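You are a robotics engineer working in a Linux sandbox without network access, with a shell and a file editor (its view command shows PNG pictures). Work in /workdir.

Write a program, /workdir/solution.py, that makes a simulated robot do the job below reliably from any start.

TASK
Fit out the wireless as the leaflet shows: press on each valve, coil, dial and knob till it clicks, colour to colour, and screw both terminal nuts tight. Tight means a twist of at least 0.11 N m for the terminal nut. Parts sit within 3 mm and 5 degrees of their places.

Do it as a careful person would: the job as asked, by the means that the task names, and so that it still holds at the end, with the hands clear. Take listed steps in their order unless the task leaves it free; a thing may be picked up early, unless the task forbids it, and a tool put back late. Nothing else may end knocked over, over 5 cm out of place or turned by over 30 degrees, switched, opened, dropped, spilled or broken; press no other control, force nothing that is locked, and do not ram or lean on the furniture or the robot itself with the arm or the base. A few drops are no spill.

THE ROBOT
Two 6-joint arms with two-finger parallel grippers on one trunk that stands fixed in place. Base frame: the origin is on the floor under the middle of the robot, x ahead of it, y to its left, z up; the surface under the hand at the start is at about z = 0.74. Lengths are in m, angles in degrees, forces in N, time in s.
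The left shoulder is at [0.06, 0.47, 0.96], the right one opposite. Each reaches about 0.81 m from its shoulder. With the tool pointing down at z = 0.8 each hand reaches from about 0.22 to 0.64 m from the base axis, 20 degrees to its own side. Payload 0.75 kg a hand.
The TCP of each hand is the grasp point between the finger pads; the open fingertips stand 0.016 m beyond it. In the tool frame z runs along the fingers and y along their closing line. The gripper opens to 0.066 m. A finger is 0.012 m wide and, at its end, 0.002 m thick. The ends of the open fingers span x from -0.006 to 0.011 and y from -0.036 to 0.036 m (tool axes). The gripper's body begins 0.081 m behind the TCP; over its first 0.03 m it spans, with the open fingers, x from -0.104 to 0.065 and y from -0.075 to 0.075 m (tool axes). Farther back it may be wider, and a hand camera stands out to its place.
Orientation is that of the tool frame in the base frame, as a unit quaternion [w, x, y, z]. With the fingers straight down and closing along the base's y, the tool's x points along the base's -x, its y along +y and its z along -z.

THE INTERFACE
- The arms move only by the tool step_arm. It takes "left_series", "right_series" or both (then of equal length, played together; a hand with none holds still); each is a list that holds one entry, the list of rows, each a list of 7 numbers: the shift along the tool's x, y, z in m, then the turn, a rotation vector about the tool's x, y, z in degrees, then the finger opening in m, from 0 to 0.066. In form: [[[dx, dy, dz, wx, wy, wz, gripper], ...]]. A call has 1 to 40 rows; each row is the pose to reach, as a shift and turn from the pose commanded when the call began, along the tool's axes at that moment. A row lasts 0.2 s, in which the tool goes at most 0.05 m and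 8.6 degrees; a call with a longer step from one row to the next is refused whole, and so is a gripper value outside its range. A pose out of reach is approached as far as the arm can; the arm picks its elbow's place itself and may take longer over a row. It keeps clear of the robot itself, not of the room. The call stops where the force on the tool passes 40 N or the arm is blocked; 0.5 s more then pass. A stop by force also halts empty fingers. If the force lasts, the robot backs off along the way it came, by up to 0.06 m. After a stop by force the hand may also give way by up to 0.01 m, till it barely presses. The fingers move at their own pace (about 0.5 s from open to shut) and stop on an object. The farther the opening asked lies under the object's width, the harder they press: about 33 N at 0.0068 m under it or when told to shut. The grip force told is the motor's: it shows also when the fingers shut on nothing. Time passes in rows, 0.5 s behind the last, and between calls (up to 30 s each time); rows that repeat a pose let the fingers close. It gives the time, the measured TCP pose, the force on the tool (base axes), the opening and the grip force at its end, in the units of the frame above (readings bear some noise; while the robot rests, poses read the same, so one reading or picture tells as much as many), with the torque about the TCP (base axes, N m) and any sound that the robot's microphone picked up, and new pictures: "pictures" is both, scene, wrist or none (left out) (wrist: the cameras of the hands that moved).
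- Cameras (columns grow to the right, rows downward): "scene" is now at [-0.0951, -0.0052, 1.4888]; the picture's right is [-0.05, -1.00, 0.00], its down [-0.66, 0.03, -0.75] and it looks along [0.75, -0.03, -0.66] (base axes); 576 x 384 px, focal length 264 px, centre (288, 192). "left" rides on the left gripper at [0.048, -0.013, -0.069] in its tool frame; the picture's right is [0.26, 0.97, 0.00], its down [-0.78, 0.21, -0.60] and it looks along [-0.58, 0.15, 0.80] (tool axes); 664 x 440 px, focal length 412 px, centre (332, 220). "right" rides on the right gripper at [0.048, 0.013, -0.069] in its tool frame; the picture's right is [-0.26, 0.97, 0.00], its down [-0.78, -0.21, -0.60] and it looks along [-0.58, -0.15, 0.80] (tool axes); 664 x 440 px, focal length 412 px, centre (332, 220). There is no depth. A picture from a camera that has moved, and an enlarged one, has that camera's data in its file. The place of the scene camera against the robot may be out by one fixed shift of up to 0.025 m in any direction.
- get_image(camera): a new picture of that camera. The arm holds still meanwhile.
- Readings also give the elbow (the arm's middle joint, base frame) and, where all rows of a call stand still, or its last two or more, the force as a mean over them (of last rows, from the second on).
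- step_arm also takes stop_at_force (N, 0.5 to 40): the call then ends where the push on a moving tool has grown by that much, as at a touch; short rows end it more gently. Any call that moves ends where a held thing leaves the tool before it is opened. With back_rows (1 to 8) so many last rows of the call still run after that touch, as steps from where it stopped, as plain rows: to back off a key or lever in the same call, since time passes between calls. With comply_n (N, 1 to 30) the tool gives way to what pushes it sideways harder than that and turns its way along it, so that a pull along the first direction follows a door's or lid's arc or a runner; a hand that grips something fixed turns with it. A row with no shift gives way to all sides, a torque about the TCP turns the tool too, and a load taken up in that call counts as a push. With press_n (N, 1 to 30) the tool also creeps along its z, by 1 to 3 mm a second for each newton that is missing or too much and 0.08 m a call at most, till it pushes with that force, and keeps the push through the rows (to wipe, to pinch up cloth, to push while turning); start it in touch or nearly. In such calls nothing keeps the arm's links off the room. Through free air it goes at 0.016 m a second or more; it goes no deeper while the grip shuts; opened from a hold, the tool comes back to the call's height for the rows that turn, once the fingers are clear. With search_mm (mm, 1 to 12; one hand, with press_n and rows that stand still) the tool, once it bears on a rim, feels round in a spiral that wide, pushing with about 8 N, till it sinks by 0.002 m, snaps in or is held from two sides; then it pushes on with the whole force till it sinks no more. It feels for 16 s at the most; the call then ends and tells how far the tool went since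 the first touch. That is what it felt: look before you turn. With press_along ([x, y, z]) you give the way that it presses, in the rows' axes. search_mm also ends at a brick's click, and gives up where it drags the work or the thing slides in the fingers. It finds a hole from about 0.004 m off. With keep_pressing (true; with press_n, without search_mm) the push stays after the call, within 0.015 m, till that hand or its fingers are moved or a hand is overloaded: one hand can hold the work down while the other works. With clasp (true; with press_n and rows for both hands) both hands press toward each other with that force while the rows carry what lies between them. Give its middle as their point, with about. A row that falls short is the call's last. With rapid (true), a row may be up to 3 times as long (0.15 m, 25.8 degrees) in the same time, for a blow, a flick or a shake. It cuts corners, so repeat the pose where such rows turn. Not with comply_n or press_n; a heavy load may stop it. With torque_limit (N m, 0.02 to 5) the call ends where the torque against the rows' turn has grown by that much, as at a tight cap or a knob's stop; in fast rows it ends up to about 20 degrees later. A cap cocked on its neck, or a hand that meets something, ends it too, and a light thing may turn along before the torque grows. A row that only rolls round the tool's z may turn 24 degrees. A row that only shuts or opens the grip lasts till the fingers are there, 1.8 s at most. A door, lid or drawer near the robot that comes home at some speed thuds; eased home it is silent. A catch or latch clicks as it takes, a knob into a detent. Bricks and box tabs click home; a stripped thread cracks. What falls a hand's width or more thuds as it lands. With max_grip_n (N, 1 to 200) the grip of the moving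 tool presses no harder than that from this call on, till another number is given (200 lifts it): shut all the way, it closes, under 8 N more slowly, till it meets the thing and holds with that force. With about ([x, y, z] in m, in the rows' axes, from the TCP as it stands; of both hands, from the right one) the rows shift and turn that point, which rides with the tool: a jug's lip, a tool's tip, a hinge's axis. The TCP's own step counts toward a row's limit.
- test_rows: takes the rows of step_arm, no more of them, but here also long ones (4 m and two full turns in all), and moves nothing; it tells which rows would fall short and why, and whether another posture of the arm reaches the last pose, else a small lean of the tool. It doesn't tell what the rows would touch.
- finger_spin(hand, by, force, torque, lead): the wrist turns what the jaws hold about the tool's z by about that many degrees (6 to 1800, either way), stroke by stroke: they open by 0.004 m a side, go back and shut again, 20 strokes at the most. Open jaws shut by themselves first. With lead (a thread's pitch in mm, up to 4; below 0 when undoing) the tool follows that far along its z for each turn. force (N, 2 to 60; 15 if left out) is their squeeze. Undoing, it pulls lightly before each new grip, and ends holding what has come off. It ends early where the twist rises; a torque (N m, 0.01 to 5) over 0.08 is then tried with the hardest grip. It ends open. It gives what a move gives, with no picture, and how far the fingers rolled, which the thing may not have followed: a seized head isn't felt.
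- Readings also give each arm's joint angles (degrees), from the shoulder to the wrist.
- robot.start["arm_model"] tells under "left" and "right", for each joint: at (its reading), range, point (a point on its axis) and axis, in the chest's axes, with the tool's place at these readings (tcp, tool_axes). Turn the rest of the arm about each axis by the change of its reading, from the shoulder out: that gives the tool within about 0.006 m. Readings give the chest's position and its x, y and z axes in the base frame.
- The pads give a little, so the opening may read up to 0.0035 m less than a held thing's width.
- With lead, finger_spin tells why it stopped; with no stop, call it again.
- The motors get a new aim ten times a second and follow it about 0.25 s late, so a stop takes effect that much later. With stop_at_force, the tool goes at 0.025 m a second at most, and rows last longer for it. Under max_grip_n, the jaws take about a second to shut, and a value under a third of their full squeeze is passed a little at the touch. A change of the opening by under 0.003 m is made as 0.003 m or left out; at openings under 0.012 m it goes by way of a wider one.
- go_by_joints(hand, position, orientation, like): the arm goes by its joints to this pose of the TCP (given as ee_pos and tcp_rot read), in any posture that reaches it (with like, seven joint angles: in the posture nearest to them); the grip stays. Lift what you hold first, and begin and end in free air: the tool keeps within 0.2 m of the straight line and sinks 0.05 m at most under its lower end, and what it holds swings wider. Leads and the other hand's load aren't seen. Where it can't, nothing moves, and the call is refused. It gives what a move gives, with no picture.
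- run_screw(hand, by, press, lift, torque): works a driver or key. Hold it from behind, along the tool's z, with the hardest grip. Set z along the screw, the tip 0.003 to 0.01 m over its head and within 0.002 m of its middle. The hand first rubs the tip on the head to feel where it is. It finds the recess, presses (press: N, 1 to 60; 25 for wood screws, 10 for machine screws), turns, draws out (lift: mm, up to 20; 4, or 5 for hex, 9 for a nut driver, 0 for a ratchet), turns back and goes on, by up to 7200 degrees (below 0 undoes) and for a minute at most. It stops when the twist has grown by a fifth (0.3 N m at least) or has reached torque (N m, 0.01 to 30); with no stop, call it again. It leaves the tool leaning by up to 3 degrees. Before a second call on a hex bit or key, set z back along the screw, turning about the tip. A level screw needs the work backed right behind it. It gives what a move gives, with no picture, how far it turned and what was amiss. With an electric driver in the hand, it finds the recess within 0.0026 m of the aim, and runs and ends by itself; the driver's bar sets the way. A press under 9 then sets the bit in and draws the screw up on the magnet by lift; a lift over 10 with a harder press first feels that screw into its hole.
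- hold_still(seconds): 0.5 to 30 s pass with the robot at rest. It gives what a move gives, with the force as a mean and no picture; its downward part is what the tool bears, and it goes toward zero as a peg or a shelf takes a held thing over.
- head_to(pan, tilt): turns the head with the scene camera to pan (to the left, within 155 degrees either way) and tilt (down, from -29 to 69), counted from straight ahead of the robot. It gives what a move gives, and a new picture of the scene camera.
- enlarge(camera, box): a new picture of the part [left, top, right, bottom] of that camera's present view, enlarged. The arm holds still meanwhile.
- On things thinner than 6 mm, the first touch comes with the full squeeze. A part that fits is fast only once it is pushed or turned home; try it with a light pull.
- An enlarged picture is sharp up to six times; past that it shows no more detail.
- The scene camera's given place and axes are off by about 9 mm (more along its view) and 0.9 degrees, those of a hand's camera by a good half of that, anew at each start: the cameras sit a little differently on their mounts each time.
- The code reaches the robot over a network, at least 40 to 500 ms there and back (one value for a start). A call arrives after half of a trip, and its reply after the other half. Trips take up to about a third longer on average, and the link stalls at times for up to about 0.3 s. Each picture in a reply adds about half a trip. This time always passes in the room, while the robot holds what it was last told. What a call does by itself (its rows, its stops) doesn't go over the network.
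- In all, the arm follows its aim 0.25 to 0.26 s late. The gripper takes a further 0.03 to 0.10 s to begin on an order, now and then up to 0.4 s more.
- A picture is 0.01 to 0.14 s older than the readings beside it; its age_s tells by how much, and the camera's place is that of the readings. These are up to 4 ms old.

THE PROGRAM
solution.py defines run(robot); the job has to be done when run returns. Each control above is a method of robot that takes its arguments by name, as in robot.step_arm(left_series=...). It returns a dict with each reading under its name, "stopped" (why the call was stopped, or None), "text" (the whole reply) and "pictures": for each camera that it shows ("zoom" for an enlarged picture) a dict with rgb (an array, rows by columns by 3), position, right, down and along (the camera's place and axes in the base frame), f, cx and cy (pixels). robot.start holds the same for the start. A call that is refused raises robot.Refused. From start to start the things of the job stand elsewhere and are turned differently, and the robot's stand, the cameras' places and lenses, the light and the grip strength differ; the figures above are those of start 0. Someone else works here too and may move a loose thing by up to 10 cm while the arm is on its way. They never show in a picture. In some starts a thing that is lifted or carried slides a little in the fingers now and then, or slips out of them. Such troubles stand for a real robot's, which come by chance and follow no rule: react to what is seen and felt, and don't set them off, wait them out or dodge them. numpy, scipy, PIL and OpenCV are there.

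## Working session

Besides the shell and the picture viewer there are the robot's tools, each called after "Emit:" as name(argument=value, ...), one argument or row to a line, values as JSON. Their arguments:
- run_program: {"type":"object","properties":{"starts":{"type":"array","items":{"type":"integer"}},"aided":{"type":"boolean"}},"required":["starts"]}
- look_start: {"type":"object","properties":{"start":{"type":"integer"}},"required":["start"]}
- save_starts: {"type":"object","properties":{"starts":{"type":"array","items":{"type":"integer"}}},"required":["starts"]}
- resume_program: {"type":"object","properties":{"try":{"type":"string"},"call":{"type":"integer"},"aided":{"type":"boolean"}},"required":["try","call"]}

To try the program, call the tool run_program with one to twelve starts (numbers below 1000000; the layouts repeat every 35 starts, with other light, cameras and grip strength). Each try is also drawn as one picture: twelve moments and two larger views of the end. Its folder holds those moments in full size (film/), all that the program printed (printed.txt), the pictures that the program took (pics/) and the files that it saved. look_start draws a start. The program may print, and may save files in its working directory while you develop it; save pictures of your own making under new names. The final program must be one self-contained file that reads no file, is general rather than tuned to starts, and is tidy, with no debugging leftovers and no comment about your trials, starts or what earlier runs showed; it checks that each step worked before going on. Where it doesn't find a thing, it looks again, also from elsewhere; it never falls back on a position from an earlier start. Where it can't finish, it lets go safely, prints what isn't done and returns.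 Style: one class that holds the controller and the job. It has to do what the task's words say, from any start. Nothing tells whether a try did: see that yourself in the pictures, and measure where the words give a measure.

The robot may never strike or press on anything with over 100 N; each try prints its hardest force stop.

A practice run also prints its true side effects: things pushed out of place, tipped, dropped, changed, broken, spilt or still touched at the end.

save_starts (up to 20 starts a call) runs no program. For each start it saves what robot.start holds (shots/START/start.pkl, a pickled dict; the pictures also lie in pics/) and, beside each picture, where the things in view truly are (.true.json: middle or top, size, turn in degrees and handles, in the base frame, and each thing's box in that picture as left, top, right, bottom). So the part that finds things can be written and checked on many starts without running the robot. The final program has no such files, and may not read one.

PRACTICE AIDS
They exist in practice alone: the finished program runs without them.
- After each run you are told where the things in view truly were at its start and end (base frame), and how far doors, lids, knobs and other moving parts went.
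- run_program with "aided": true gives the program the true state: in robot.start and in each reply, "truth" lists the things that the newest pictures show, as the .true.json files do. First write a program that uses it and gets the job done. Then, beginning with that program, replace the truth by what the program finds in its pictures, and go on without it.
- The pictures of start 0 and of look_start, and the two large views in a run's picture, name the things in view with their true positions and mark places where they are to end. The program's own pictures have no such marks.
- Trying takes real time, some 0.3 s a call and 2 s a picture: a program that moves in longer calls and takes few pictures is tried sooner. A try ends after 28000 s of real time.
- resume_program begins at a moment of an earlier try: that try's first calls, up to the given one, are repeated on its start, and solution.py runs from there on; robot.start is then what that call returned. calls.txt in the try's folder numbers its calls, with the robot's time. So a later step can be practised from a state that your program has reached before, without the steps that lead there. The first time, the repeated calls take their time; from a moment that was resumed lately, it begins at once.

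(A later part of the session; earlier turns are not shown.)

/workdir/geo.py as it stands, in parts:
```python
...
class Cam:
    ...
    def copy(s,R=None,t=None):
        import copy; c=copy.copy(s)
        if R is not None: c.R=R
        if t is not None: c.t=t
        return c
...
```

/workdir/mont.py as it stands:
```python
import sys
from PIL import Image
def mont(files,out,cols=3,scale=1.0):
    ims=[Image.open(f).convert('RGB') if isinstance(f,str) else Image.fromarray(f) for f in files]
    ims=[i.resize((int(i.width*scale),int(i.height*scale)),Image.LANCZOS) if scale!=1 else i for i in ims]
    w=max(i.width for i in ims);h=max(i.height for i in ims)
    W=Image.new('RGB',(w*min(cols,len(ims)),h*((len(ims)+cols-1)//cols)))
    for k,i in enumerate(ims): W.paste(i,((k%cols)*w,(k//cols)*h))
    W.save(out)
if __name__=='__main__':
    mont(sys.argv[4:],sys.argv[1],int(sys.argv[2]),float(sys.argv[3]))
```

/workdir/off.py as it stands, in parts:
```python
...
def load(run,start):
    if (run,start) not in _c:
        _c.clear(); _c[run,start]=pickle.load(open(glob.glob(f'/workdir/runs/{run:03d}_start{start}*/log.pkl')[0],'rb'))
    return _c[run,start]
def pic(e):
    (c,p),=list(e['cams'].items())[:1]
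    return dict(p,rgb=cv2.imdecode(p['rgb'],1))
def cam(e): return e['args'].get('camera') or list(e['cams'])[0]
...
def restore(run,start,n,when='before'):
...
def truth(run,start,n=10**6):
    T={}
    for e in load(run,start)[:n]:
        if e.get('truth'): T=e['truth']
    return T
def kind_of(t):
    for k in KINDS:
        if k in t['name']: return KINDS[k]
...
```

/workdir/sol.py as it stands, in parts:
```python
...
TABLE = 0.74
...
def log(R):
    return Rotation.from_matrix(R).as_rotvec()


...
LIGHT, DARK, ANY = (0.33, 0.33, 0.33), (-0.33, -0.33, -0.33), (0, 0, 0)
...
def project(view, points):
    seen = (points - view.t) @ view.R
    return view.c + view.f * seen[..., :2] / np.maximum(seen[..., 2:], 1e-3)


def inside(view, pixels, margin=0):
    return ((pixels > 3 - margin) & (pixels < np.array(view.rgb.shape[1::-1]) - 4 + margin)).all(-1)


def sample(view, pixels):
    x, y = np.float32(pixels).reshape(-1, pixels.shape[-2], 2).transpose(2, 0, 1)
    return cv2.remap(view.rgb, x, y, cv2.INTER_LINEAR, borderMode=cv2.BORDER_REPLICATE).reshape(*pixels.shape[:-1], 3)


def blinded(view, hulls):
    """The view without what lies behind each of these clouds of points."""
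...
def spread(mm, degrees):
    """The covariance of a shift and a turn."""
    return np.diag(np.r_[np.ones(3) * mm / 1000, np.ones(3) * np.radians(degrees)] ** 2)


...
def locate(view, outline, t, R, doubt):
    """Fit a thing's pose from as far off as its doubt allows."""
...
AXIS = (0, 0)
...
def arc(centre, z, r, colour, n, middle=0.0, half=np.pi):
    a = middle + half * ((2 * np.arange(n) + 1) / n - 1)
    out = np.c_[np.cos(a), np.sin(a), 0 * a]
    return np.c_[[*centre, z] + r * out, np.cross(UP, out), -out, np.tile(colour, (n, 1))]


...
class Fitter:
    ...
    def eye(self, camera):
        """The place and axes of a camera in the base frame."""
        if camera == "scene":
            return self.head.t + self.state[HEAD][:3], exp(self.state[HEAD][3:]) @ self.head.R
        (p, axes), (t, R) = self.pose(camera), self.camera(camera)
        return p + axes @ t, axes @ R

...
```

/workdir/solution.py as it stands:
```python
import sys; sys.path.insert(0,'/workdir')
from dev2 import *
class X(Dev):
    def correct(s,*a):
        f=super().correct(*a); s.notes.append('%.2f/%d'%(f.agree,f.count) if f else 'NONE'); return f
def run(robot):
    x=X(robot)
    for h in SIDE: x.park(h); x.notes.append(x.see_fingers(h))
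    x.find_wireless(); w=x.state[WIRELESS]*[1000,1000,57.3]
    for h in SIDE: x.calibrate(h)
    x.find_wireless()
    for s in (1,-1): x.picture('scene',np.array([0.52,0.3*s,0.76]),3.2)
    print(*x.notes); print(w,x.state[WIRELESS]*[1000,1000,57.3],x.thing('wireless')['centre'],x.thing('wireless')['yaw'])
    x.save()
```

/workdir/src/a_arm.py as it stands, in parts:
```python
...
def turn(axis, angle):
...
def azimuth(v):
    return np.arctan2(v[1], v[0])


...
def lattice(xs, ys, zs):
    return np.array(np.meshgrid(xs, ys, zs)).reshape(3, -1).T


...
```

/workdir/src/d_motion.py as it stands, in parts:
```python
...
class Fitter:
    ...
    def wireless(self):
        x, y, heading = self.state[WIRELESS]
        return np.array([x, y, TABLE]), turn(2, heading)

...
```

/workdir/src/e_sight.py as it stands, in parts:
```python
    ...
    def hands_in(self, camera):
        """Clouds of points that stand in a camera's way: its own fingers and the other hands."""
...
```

```bash
cd /workdir && cat > t3.py <<'E'
from off import *
S=pickle.load(open('S.pkl','rb'))
def probes(kind,eye):
    n=kind.name; a=azimuth(eye)
    if 'valve' in n: return np.vstack([arc(AXIS,z,15,ANY,3,a,0.8)[:,:3] for z in (6,14,22)])
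    if 'coil' in n:
        r=22 if 'purple' in n else 29
        b=np.array([0.2,0.6,1.0])
        return np.array([[x,np.sin(u)*(r-3)*np.sign(eye[1]),16+r+np.cos(u)*(r-3)] for x in (-4,0,4) for u in b])
    if 'dial' in n: return arc(AXIS,3,22,ANY,9,a,1.6)[:,:3]
    if 'knob' in n: return np.vstack([arc(AXIS,z,12.5,ANY,3,a,0.8)[:,:3] for z in (6,11,16)])
    return np.vstack([arc(AXIS,z,12.5,ANY,3,a,0.8)[:,:3] for z in (9,12,15)])
def tint(view,kind,t,R,ref):
    P=t+probes(kind,(view.t-t)@R*1000)@R.T/1000
    c=np.log(np.nanmedian(sample(view,project(view,P)),axis=0)+12)-np.log(ref+12)
    return np.array([c.mean(),c[0]-c[1],c[2]-(c[0]+c[1])/2])
rows={}
for st in (0,2,3,4,5,6,7,8,9,11,14,33):
    L=load(19,st); T=[t for t in truth(19,st) if kind_of(t)]
    for e in L:
        if not e['cams'] or e['name'] not in('get_image','enlarge'): continue
        f=restore(19,st,len(L)); c=cam(e); f.reply=[x for x in L[:e['n']] if 'left_ee_pos' in x][-1]
        view=blinded(f.view(c,pic(e)),f.hands_in(c))
        g=lattice(np.arange(.3,.82,.02),np.arange(-.5,.5,.02),[TABLE]); W,Rw=f.wireless(); g=g[(np.abs((g-W)@Rw)[:,:2]>[.2,.13]).any(1)]
        px=project(view,g); px=px[inside(view,px)]
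        if len(px)<30: continue
        ref=np.nanmedian(sample(view,px),axis=0)
        for x in T:
            k=kind_of(x); t=np.r_[x['centre'][:2],TABLE]; R=turn(2,np.radians(x['yaw']))
            fit=locate(view,k.outline,t,R,spread([6,6,1],[.3,.3,2*k.flat+.01]))
            if fit.agree>.65 and fit.count>0.85*len(k.outline((view.t-t)@R*1000)):
                rows.setdefault((k.name,c=='scene'),[]).append(tint(view,k,fit.t,fit.R,ref))
np.set_printoptions(precision=2)
for k in sorted(rows):
    r=np.array(rows[k]); print(k,len(r),np.nanmedian(r,axis=0),np.nanmin(r,axis=0),np.nanmax(r,axis=0))
E
python3 t3.py 2>&1 | grep -v -i warn
```

```text
  c=np.log(np.nanmedian(sample(view,project(view,P)),axis=0)+12)-np.log(ref+12)
('blue valve', False) 13 [-0.51 -0.48  1.  ] [-0.63 -0.52  0.9 ] [-0.44 -0.44  1.08]
('blue valve', True) 29 [-0.65 -0.45  1.01] [-0.83 -0.57  0.54] [-0.12 -0.2   1.14]
('dial', False) 8 [-0.29  0.08  0.12] [-0.48 -0.08 -0.08] [0.08 0.24 0.27]
('dial', True) 63 [-0.43  0.05  0.2 ] [-0.72 -0.02 -0.03] [-0.3   0.28  0.3 ]
('green valve', False) 9 [-0.75 -0.55 -0.05] [-0.88 -0.63 -0.22] [-0.54 -0.47  0.1 ]
('green valve', True) 36 [-0.8  -0.65  0.08] [-1.   -0.76  0.03] [-0.6  -0.57  0.17]
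('knob', False) 6 [ 0.01 -0.03 -0.05] [-0.76 -0.19 -0.21] [0.23 0.05 0.35]
('knob', True) 127 [-0.09 -0.08  0.1 ] [-0.44 -0.12  0.03] [ 0.24 -0.04  0.18]
('orange coil', False) 13 [-0.23  0.37 -0.61] [-0.35  0.33 -0.67] [ 0.01  0.43 -0.54]
('orange coil', True) 27 [-0.32  0.36 -0.51] [-0.47  0.31 -0.59] [-0.13  0.38 -0.45]
('purple coil', False) 9 [-0.27  0.2   0.71] [-0.51  0.14  0.67] [-0.19  0.25  0.75]
('purple coil', True) 31 [-0.33  0.15  0.84] [-0.49  0.1   0.81] [-0.19  0.17  0.88]
('red valve', False) 3 [-0.7   0.9  -0.36] [-0.79  0.87 -0.56] [-0.48  0.98 -0.35]
('red valve', True) 22 [-0.91  0.88 -0.36] [-1.01  0.83 -0.41] [-0.7   0.97 -0.31]
('terminal nut', False) 1 [-0.73  0.21 -0.9 ] [-0.73  0.21 -0.9 ] [-0.73  0.21 -0.9 ]
('terminal nut', True) 57 [-0.68  0.21 -0.7 ] [-0.81  0.14 -0.88] [-0.54  0.24 -0.56]
('yellow valve', False) 11 [-0.4   0.06 -0.99] [-0.45 -0.09 -1.13] [-0.19  0.09  0.01]
('yellow valve', True) 24 [-0.43  0.05 -0.98] [-0.6  -0.02 -1.05] [-0.25  0.08 -0.9 ]
```

```bash
cd /workdir && python3 - <<'E'
s=open('t3.py').read()
a=s.index('def probes'); b=s.index('def tint')
s=s[:a]+'''def probes(kind,eye):
    n=kind.name
    r,z=(8,12) if 'valve' in n else (6,52) if 'purple' in n else (6,63) if 'orange' in n else (14,16) if 'dial' in n else (10.3,19) if 'knob' in n else (8,12)
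    return arc(AXIS,z,r,ANY,8)[:,:3]
'''+s[b:]
open('t3.py','w').write(s)
E
python3 t3.py 2>&1 | grep -v -i "warn\|c=np"
```

```text
('blue valve', False) 13 [-0.48 -0.51  1.02] [-0.6  -0.54  0.91] [-0.38 -0.44  1.09]
('blue valve', True) 29 [-0.54 -0.51  1.08] [-0.75 -0.61  0.72] [-0.23 -0.29  1.2 ]
('dial', False) 8 [-0.83  0.28 -0.27] [-1.21  0.18 -0.49] [-0.24  0.34  0.03]
('dial', True) 63 [-0.48  0.14  0.1 ] [-0.78  0.06 -0.03] [-0.35  0.25  0.2 ]
('green valve', False) 9 [-0.68 -0.63 -0.02] [-0.74 -0.71 -0.21] [-0.55 -0.5   0.04]
('green valve', True) 36 [-0.68 -0.68  0.1 ] [-0.85 -0.75  0.04] [-0.53 -0.62  0.16]
('knob', False) 6 [ 0.51 -0.13  0.17] [ 0.33 -0.17  0.01] [ 0.81 -0.08  0.26]
('knob', True) 127 [ 0.48 -0.14  0.23] [ 0.3  -0.2   0.17] [ 0.56 -0.11  0.37]
('orange coil', False) 13 [-0.56  0.42 -0.73] [-0.75  0.36 -0.87] [-0.25  0.5  -0.5 ]
('orange coil', True) 27 [-0.28  0.35 -0.49] [-0.39  0.31 -0.58] [-0.16  0.38 -0.43]
('purple coil', False) 9 [-0.49  0.25  0.71] [-0.76  0.13  0.52] [-0.21  0.32  0.75]
('purple coil', True) 31 [-0.29  0.13  0.83] [-0.44  0.11  0.8 ] [-0.16  0.16  0.86]
('red valve', False) 3 [-0.66  0.94 -0.36] [-0.76  0.88 -0.53] [-0.43  0.97 -0.34]
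('red valve', True) 22 [-0.8   0.92 -0.36] [-0.89  0.86 -0.38] [-0.63  0.96 -0.3 ]
('terminal nut', False) 1 [-0.11 -0.02 -0.18] [-0.11 -0.02 -0.18] [-0.11 -0.02 -0.18]
('terminal nut', True) 57 [ 0.31 -0.09 -0.2 ] [-0.23 -0.18 -0.42] [0.47 0.03 0.05]
('yellow valve', False) 11 [-0.33  0.06 -1.02] [-0.41  0.03 -1.14] [-0.15  0.09 -0.81]
('yellow valve', True) 24 [-0.33  0.03 -0.99] [-0.44 -0.02 -1.05] [-0.19  0.05 -0.87]
```

```bash
cd /workdir && python3 - <<'E'
from off import *
L=load(18,0)
print(L[10]['text'][-700:]); print([k for k in L[10]])
print(L[11]['text'][-400:])
E
grep -n "def \|shove" xp.py | head -40; sed -n 1,200p runs/017_start10/solution.py | cut -c1-220 | head -60
```

```text
2, 9.7]
left_elbow: [0.1469, 0.4462, 1.2518]
left hand out of reach, approached as far as the arm can: row 12 (row 12: joint 5 at its end (1 is at the shoulder); short by 0.006 m and 3.0 degrees)
right_ee_pos: [0.3478, -0.4193, 0.9969]
right_tcp_rot: [0.074, 0.003, 0.997, 0.006]
right_ft_force: [3.6, 0.0, -1.0]
right_wrist_torque: [0.1, -0.16, -0.02]
right_gripper_width: 0.066
right_finger_force: 0.0
right_joint angles: [10.6, -16.6, 0.0, 120.1, -1.0, 68.1, 11.2]
right_elbow: [0.0319, -0.4751, 1.265]
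left joints allow a turn about the tool's z of: [180.0, -160.0]
chest position: [0.0001, -0.0, 0.9602]
chest axes: [[1.0, 0.0, 0.0], [0.0, 1.0, 0.0], [0.0, 0.0, 1.0]]
head pan, tilt: [0.1, 48.0]
['stopped', 'text', 't', 'left_ee_pos', 'left_tcp_rot', 'left_ft_force', 'left_wrist_torque', 'left_gripper_width', 'left_finger_force', 'left_joint angles', 'left_elbow', 'left hand out of reach, approached as far as the arm can', 'right_ee_pos', 'right_tcp_rot', 'right_ft_force', 'right_wrist_torque', 'right_gripper_width', 'right_finger_force', 'right_joint angles', 'right_elbow', "left joints allow a turn about the tool's z of", 'chest position', 'chest axes', 'head pan, tilt', 'truth', 'n', 'name', 'args', 'before', 'by', 'cams', 'after']
, 0.6, -0.4]
right_wrist_torque: [0.1, -0.16, -0.01]
right_gripper_width: 0.066
right_finger_force: 0.1
right_joint angles: [10.6, -16.6, 0.0, 120.1, -1.0, 68.1, 11.2]
right_elbow: [0.0319, -0.4751, 1.265]
left joints allow a turn about the tool's z of: [180.0, -160.0]
chest position: [0.0001, -0.0, 0.9602]
chest axes: [[1.0, 0.0, 0.0], [0.0, 1.0, 0.0], [0.0, 0.0, 1.0]]
head pan, tilt: [0.1, 48.0]
6:def minlean(h,P,tip,lim=0.57,lo=0):
11:    def __init__(s,robot):
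16:    def seetruth(s,r):
18:    def thing(s,name,near=None):
22:    def call(s,name,**k):
27:    def save(s): pickle.dump(s.log,open('log.pkl','wb'))
28:    def extra(s):
31:    def known10(s):
34:    def ch(s,a,b,c):
36:    def zoomat(s,h,P,w):
41:    def goto(x,h,P,R,tip,**k): return x.move(h,inverse(h,P,R,tip),**k)
42:    def point(x,h,tip):
44:    def shove(x,h,F,tip,rows=3,**k):
48:    def grip(x,h,w,**k):
50:    def look(x,h,hide=None):
55:    def pick(x,h,name,K,lean,gh,tip,opening=0.05,az=None,zoom=110,up=0.09):
65:    def tell(x,h,name,S,base,tag):
import sys; sys.path.insert(0,'/workdir')
from xp import *
def run(robot):
    x=X(robot); x.known10(); h='right'; S=x.ch(135,-60,56); base=np.array([0,0,0.0187])
    def roll(by,step=24,rest=0,**k):
        n=int(np.ceil(abs(by)/step)); q=x.aim[h]
        return x.send(h,[q+np.eye(6)[5]*D(by)*min(1,(i+1)/n) for i in range(n+rest)],**k)
    def tell(tag):
        k=x.thing('nut',S); r=x.reply
        print(x.n,tag,'q6 %.1f'%np.degrees(x.joints(h)[5]),'est',np.round((x.point(h,base)-S)*1000,1),'z',k['foot_top_z'][0],'yaw',k['yaw'],k['tilt'],'F',r[h+'_ft_force'],'Tz',r[h+'_wrist_torque'][2],'w',r[h+'_gripper_wi
    tell('start')
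    x.grip(h,0.036); roll(-135-np.degrees(x.joints(h)[5]),pictures='wrist'); tell('back')
    for k in range(12):
        x.grip(h,0.0); r=roll(270,torque_limit=0.08,pictures='wrist'); tell('turn')
        if r['stopped']: break
        x.grip(h,0.036); roll(-135-np.degrees(x.joints(h)[5]))
    for k in range(14):
        r=roll(3,rest=2,pictures='wrist'); tell('more')
        if 'crack' in r['text']: break
```

```bash
cd /workdir && sed -n 41,75p xp.py | cut -c1-260; cut -c1-250 runs/016_start10/solution.py | head -50; cut -c1-200 runs/016_start10/printed.txt | head -48
```

```text
    def goto(x,h,P,R,tip,**k): return x.move(h,inverse(h,P,R,tip),**k)
    def point(x,h,tip):
        p,R=x.pose(h); return p+R@tip
    def shove(x,h,F,tip,rows=3,**k):
        p,R,J=forward(h,x.posture(h)); Jp=J[:3]+np.cross(J[3:].T,R@tip).T
        dq=Jp.T@F/STIFFNESS
        return x.send(h,[x.aim[h]+dq*min(1,(i+1)/rows) for i in range(rows+1)],**k)
    def grip(x,h,w,**k):
        x.opening[h]=w; return x.send(h,[x.aim[h]]*3,**k)
    def look(x,h,hide=None):
        r=x.reply if h in (x.reply.get('pictures') or {}) else x.call('get_image',camera=h)
        v=x.hand_view(h,r['pictures'][h])
        if hide is not None: blank(v,hide)
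        return x.sight(h,v)
    def pick(x,h,name,K,lean,gh,tip,opening=0.05,az=None,zoom=110,up=0.09):
        K=np.r_[K[:2],0.74]; R=tool_axes(bearing(h,K) if az is None else az,D(lean))
        p0,R0=x.pose(h); x.move(h,(np.r_[p0[:2],max(p0[2],0.9)],R0),inverse(h,np.r_[K[:2],0.9],R,tip),inverse(h,K+(gh+0.05)*UP,R,tip),opening=opening)
        x.goto(h,K+(gh+0.03)*UP,R,tip,step=0.01,rest=1,pictures='wrist'); K[:2]=x.thing(name,K)['centre'][:2]; x.zoomat(h,K+gh*0.7*UP,zoom)
        x.goto(h,K+(gh+0.008)*UP,R,tip,step=0.005); x.goto(h,K+(gh+0.002)*UP,R,tip,step=0.005); x.goto(h,K+gh*UP,R,tip,step=0.005,rest=1,pictures='wrist')
        e=x.point(h,tip)-K-gh*UP
        x.grip(h,0.0,pictures='wrist'); p,R0=x.pose(h); th=x.thing(name,K); base=R0.T@(np.r_[th['centre'][:2],0.74]-p)
        print(x.n,'picked',name,'err',e*1000,'base',base*1000,'w',x.reply[h+'_gripper_width'],'tilt',th['tilt']); base[1]=0
        x.move(h,(p+up*UP,R0),pictures='wrist'); x.zoomat(h,x.point(h,base)+gh*0.7*UP,zoom)
        return base,R0
    def tell(x,h,name,S,base,tag):
        k=x.thing(name,S); r=x.reply; t=x.thing('wireless')
        print(x.n,tag,'est',np.round((x.point(h,base)-S)*1000,1),'true',np.round((np.r_[k['centre'][:2],k['foot_top_z'][0]]-S)*1000,1),'yaw',k['yaw'],'tilt',k['tilt'],'F',r[h+'_ft_force'],'Tz',r[h+'_wrist_torque'][2],'w',r[h+'_gripper_width'],x.extra()[:260])
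import sys; sys.path.insert(0,'/workdir')
from xp import *
def tries(x,h,N,S,R,base,top,offs,az,firm=1):
    for off in offs:
        o=turn(2,az)@np.r_[off,0]/1000
        x.goto(h,S+(top+0.012)*UP,R,base,step=0.004); x.goto(h,S+o+(top+0.007)*UP,R,base,step=0.004); x.goto(h,S+o+(top+0.003)*UP,R,base,step=0.004,pictures='wrist'); x.tell(h,N,S,base,f'over {off}')
        x.goto(h,S+o+(top-0.006)*UP,R,base,step=0.002,rest=1,pictures='wrist'); x.tell(h,N,S,base,'  down')
def press(x,h,N,S,base):
    for k in range(8):
        r=x.shove(h,-4*UP,base,pictures='wrist'); x.tell(h,N,S,base,f'push {4*k+4}')
        if r['stopped'] or 'heard' in r['text']: break
    x.send(h,[x.aim[h]-0.5*x.lead[h],x.aim[h]-x.lead[h]]); x.lead[h]*=0
def run(robot):
    x=X(robot); x.known10()
    x.move('left',(np.array([0.35,0.35,1.0]),tool_axes(0,0.2)))
    h='right'; tip=np.array([0.003,0,0.008]); N='red valve'; K=np.array([0.554,-0.4,0.74])
    S=x.ch(-35,62,52); lean=minlean(h,S+0.06*UP,tip,0.575); print('lean',lean)
    x.move(h,(np.array([0.42,-0.38,0.95]),tool_axes(0.3,0.6)))
    base,R0=x.pick(h,N,K,lean,0.06,tip,0.062,zoom=300,up=0.13)
    az=bearing(h,S); R=turn(2,az-bearing(h,K))@R0
    x.goto(h,S+0.07*UP,R,base); x.goto(h,S+0.03*UP,R,base,step=0.01,pictures='wrist')
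    o='left'; P=S+0.03*UP; a=D(-55); x.move(o,(P-0.17*np.array([np.cos(a),np.sin(a),0])+0.05*UP,tool_axes(a,D(35))),pictures='wrist'); x.zoomat(o,P,150)
    tries(x,h,N,S,R,base,0.011,[(0,0),(2.5,0),(-2.5,0),(0,2.5),(0,-2.5),(0,0)],az)
    x.zoomat(o,P,150)
    press(x,h,N,S,base); x.grip(h,0.06); x.goto(h,S+0.1*UP,R,base,step=0.015,pictures='both'); x.tell(h,N,S,base,'off'); x.zoomat(o,P,150)
    x.move(h,(np.array([0.35,-0.35,1.0]),tool_axes(0,0.2)))
    h='left'; N='purple'; K=np.array([0.721,0.328,0.74]); S=x.ch(-96,62,52); az=x.state[38]+np.pi/2
    x.move(h,(np.array([0.55,0.3,0.95]),tool_axes(0,0.7)))
    base,R0=x.pick(h,N,K,55,0.042,tip,0.05,az=D(5),zoom=300,up=0.13)
    R=turn(2,az-D(5))@R0
    x.goto(h,S+0.07*UP,R,base); x.goto(h,S+0.03*UP,R,base,step=0.01,pictures='wrist')
    o='right'; P=S+0.03*UP; a=D(55); x.move(o,(P-0.24*np.array([np.cos(a),np.sin(a),0])+0.07*UP,tool_axes(a,D(35))),pictures='wrist'); x.zoomat(o,P,120)
    tries(x,h,N,S,R,base,0.012,[(0,0),(2.5,0),(0,-2.5),(0,0)],az)
    x.zoomat(o,P,120)
    press(x,h,N,S,base); x.grip(h,0.045); x.goto(h,S+0.1*UP,R,base,step=0.015,pictures='both'); x.tell(h,N,S,base,'off'); x.zoomat(o,P,120)
    x.move(o,(np.array([0.35,-0.35,1.0]),tool_axes(0,0.2)))
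    N='dial'; K=np.array([0.47,0.341,0.74]); S=x.ch(-128,-48,52)
    x.move(h,(np.array([0.5,0.25,0.95]),tool_axes(-0.3,0.5)))
    base,R0=x.pick(h,N,K,15,0.017,tip,0.062,zoom=200)
    az=bearing(h,S); R=turn(2,az-bearing(h,K))@R0
    x.goto(h,S+0.07*UP,R,base); tries(x,h,N,S,R,base,0.017,[(0,0)],az)
    press(x,h,N,S,base); x.grip(h,0.06); x.goto(h,S+0.06*UP,R,base,step=0.015,pictures='both'); x.tell(h,N,S,base,'off')
lean 68
9 picked red valve err [ 0.31 -0.3  -0.56] base [58.26  1.78 30.41] w 0.0356 tilt 1
18 over (0, 0) est [-0.1  0.6 11.3] true [-2.9  3.1 15. ] yaw -71.0 tilt 1 F [1.0, 3.0, 5.4] Tz -0.09 w 0.0356 
19   down est [ 2.3  2.8 11.1] true [-0.9  4.1 15. ] yaw -71.0 tilt 1 F [-13.1, -13.4, 9.5] Tz 0.03 w 0.0356 
22 over (2.5, 0) est [ 1.3  1.7 11.9] true [-0.9  3.1 15. ] yaw -71.0 tilt 2 F [-12.7, -15.8, 5.0] Tz -0.08 w 0.0356 
23   down est [ 3.1  3.4 11.2] true [ 0.1  4.1 15. ] yaw -71.0 tilt 1 F [-4.9, -5.6, 8.2] Tz 0.0 w 0.0356 
26 over (-2.5, 0) est [-1.4 -2.2 16. ] true [-3.9 -0.9 19. ] yaw -71.0 tilt 1 F [-14.1, -15.2, 3.6] Tz 0.04 w 0.0356 
27   down est [-0.1 -1.1 11. ] true [-2.9  0.1 15. ] yaw -71.0 tilt 1 F [-14.4, -14.3, 6.6] Tz -0.03 w 0.0356 
30 over (0, 2.5) est [-2.   2.7 14.6] true [-3.9  4.1 18. ] yaw -71.0 tilt 1 F [-0.6, 0.5, 4.1] Tz -0.1 w 0.0356 
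31   down est [-0.8  3.3 11.4] true [-3.9  4.1 15. ] yaw -71.0 tilt 1 F [-11.1, -14.0, 7.5] Tz 0.01 w 0.0356 
34 over (0, -2.5) est [ 2.4 -2.6 16.5] true [ 0.1 -0.9 20. ] yaw -71.0 tilt 1 F [-7.2, -4.6, 3.7] Tz 0.02 w 0.0356 
35   down est [ 2.4 -1.6  5.7] true [-0.9  1.1  9. ] yaw -71.0 tilt 1 F [-13.5, -9.4, 3.8] Tz 0.0 w 0.0356 
38 over (0, 0) est [-0.8 -0.6 12.9] true [-2.9  1.1 16. ] yaw -71.0 tilt 2 F [-1.8, -1.1, 3.8] Tz -0.11 w 0.0356 
39   down est [ 1.4 -1.3  6.8] true [-0.9  0.1 10. ] yaw -71.0 tilt 2 F [-5.1, -9.0, 5.3] Tz -0.08 w 0.0356 
41 push 4 est [ 1.  -2.2  1.7] true [-0.9  0.1  5. ] yaw -71.0 tilt 1 F [1.5, 3.2, 7.7] Tz -0.04 w 0.0356 
42 push 8 est [ 1.1 -2.9  1.5] true [-0.9 -0.9  5. ] yaw -71.0 tilt 0 F [1.4, 1.1, 14.0] Tz 0.05 w 0.0356 
43 push 12 est [ 0.4 -3.8  1.3] true [-0.9 -0.9  5. ] yaw -71.0 tilt 0 F [1.0, -0.6, 20.7] Tz -0.05 w 0.0356 
44 push 16 est [ 0.  -4.3  0.1] true [-0.9 -0.9  4. ] yaw -71.0 tilt 0 F [6.2, 4.3, 24.6] Tz -0.07 w 0.0356 heard: snap
47 off est [ -5.4   7.7 102. ] true [-0.9 -0.9  4. ] yaw -70.0 tilt 0 F [1.9, 1.2, -7.6] Tz -0.03 w 0.0597 
60 picked purple err [-0.65 -2.77 -3.78] base [33.64 -3.17 31.25] w 0.0188 tilt 0
69 over (0, 0) est [ 0.8  0.5 14.8] true [-2.3  0.3 15. ] yaw -85.0 tilt 0 F [-6.8, 7.0, 5.9] Tz 0.25 w 0.0188 
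70   down est [2.  0.4 6.2] true [-1.3  0.3  6. ] yaw -85.0 tilt 1 F [-6.6, 8.4, 4.7] Tz 0.25 w 0.0188 
73 over (2.5, 0) est [ 1.6 -1.4 16.6] true [-1.3 -1.7 17. ] yaw -86.0 tilt 1 F [-13.4, 11.7, 3.1] Tz 0.2 w 0.0188 
74   down est [ 3.8 -1.9 14.2] true [ 0.7 -1.7 14. ] yaw -86.0 tilt 1 F [-16.8, 16.4, 8.9] Tz -0.21 w 0.0188 
77 over (0, -2.5) est [ 1.1 -2.8 15.5] true [-1.3 -2.7 16. ] yaw -86.0 tilt 1 F [-17.1, 17.8, 2.6] Tz -0.05 w 0.0188 
78   down est [ 3.2 -5.3 15.7] true [-0.3 -5.7 16. ] yaw -87.0 tilt 2 F [3.4, -4.1, 8.6] Tz 0.23 w 0.0188 
81 over (0, 0) est [ 0.2  1.1 14.1] true [-2.3  0.3 14. ] yaw -86.0 tilt 1 F [2.9, -2.1, 5.4] Tz 0.27 w 0.0188 
82   down est [1.1 0.2 5.9] true [-1.3  0.3  6. ] yaw -86.0 tilt 1 F [-8.6, 9.0, 3.5] Tz 0.08 w 0.0188 
84 push 4 est [ 1.8 -0.1  4.7] true [-1.3 -0.7  5. ] yaw -86.0 tilt 1 F [-8.5, 9.0, 10.1] Tz -0.28 w 0.0188 
85 push 8 est [1.5 0.2 4.5] true [-1.3  0.3  5. ] yaw -86.0 tilt 1 F [-8.1, 9.2, 16.5] Tz -0.34 w 0.0188 
86 push 12 est [ 2.  -0.   3.6] true [-1.3 -0.7  4. ] yaw -86.0 tilt 1 F [12.5, -10.0, 18.8] Tz 0.18 w 0.0188 heard: snap
89 off est [-0.   2.2 97.5] true [-0.3 -0.7  4. ] yaw -86.0 tilt 0 F [7.5, -5.9, -5.8] Tz -0.2 w 0.0449 
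99 picked dial err [ 0.11  0.03 -0.45] base [ 7.06  0.76 23.72] w 0.0323 tilt 0
105 over (0, 0) est [-0.5 -0.2 17.9] true [-4.1  1.7 19. ] yaw -148.0 tilt 1 F [-2.3, 1.6, 6.9] Tz -0.01 w 0.031 
106   down est [ 2.3 -1.  10.8] true [-1.1  0.7  9. ] yaw -148.0 tilt 5 F [5.7, -3.5, 4.7] Tz 0.05 w 0.0314 
107 push 4 est [ 2.6 -1.2  6.6] true [-1.1  0.7  5. ] yaw -148.0 tilt 5 F [-1.4, 2.4, 5.9] Tz 0.0 w 0.0314 
108 push 8 est [ 2.7 -1.1  5.2] true [-1.1  0.7  4. ] yaw -148.0 tilt 5 F [14.1, -11.7, 12.2] Tz 0.07 w 0.0314 
109 push 12 est [ 2.7 -1.1  5.1] true [-1.1  0.7  4. ] yaw -148.0 tilt 5 F [13.9, -11.1, 18.6] Tz 0.07 w 0.0314 
110 push 16 est [ 2.8 -1.1  5.1] true [-1.1  0.7  3. ] yaw -148.0 tilt 5 F [5.6, -4.2, 22.1] Tz 0.09 w 0.0314 
111 push 20 est [-0.3  0.2 -0.7] true [-1.1 -0.3  4. ] yaw -150.0 tilt 1 F [-0.4, 1.6, 22.2] Tz 0.1 w 0.0304 heard: snap
114 off est [-2.6  2.4 51.8] true [-0.1 -0.3  5. ] yaw -150.0 tilt 0 F [1.9, -0.2, -6.2] Tz 0.0 w 0.0604 
```

```bash
cd /workdir && cat > t4.py <<'E'
from off import *
ims=[]
for st in (0,2,3,4,5,6,7,8,9,11,14,33):
    L=load(19,st); f=restore(19,st,len(L))
    e=[e for e in L if e['name']=='head_to'][0]; v=f.view('scene',pic(e))
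    g=lattice(np.arange(1.1,.2,-.003),np.arange(.6,-.6,-.003),[TABLE]).reshape(400,-1,3).transpose(1,0,2)
    im=np.uint8(sample(v,project(v,g)).clip(0,255)).copy()
    W,R=f.wireless(); c=W+lattice([-.18,.18],[-.105,.105],[0])[[0,1,3,2]]@R.T
    px=lambda p:np.int32(np.c_[(.6-p[:,1])/.003,(1.1-p[:,0])/.003])
    cv2.polylines(im,[px(c)],True,(0,255,255))
    for d in (.2,.25): cv2.polylines(im,[px(np.array([[W[0]+d,.3],[W[0]+d,-.3]]))],False,(255,0,0))
    ims.append(im)
mont(ims,'v/a.png',4,1)
E
python3 t4.py
```

```text
(no output)
```

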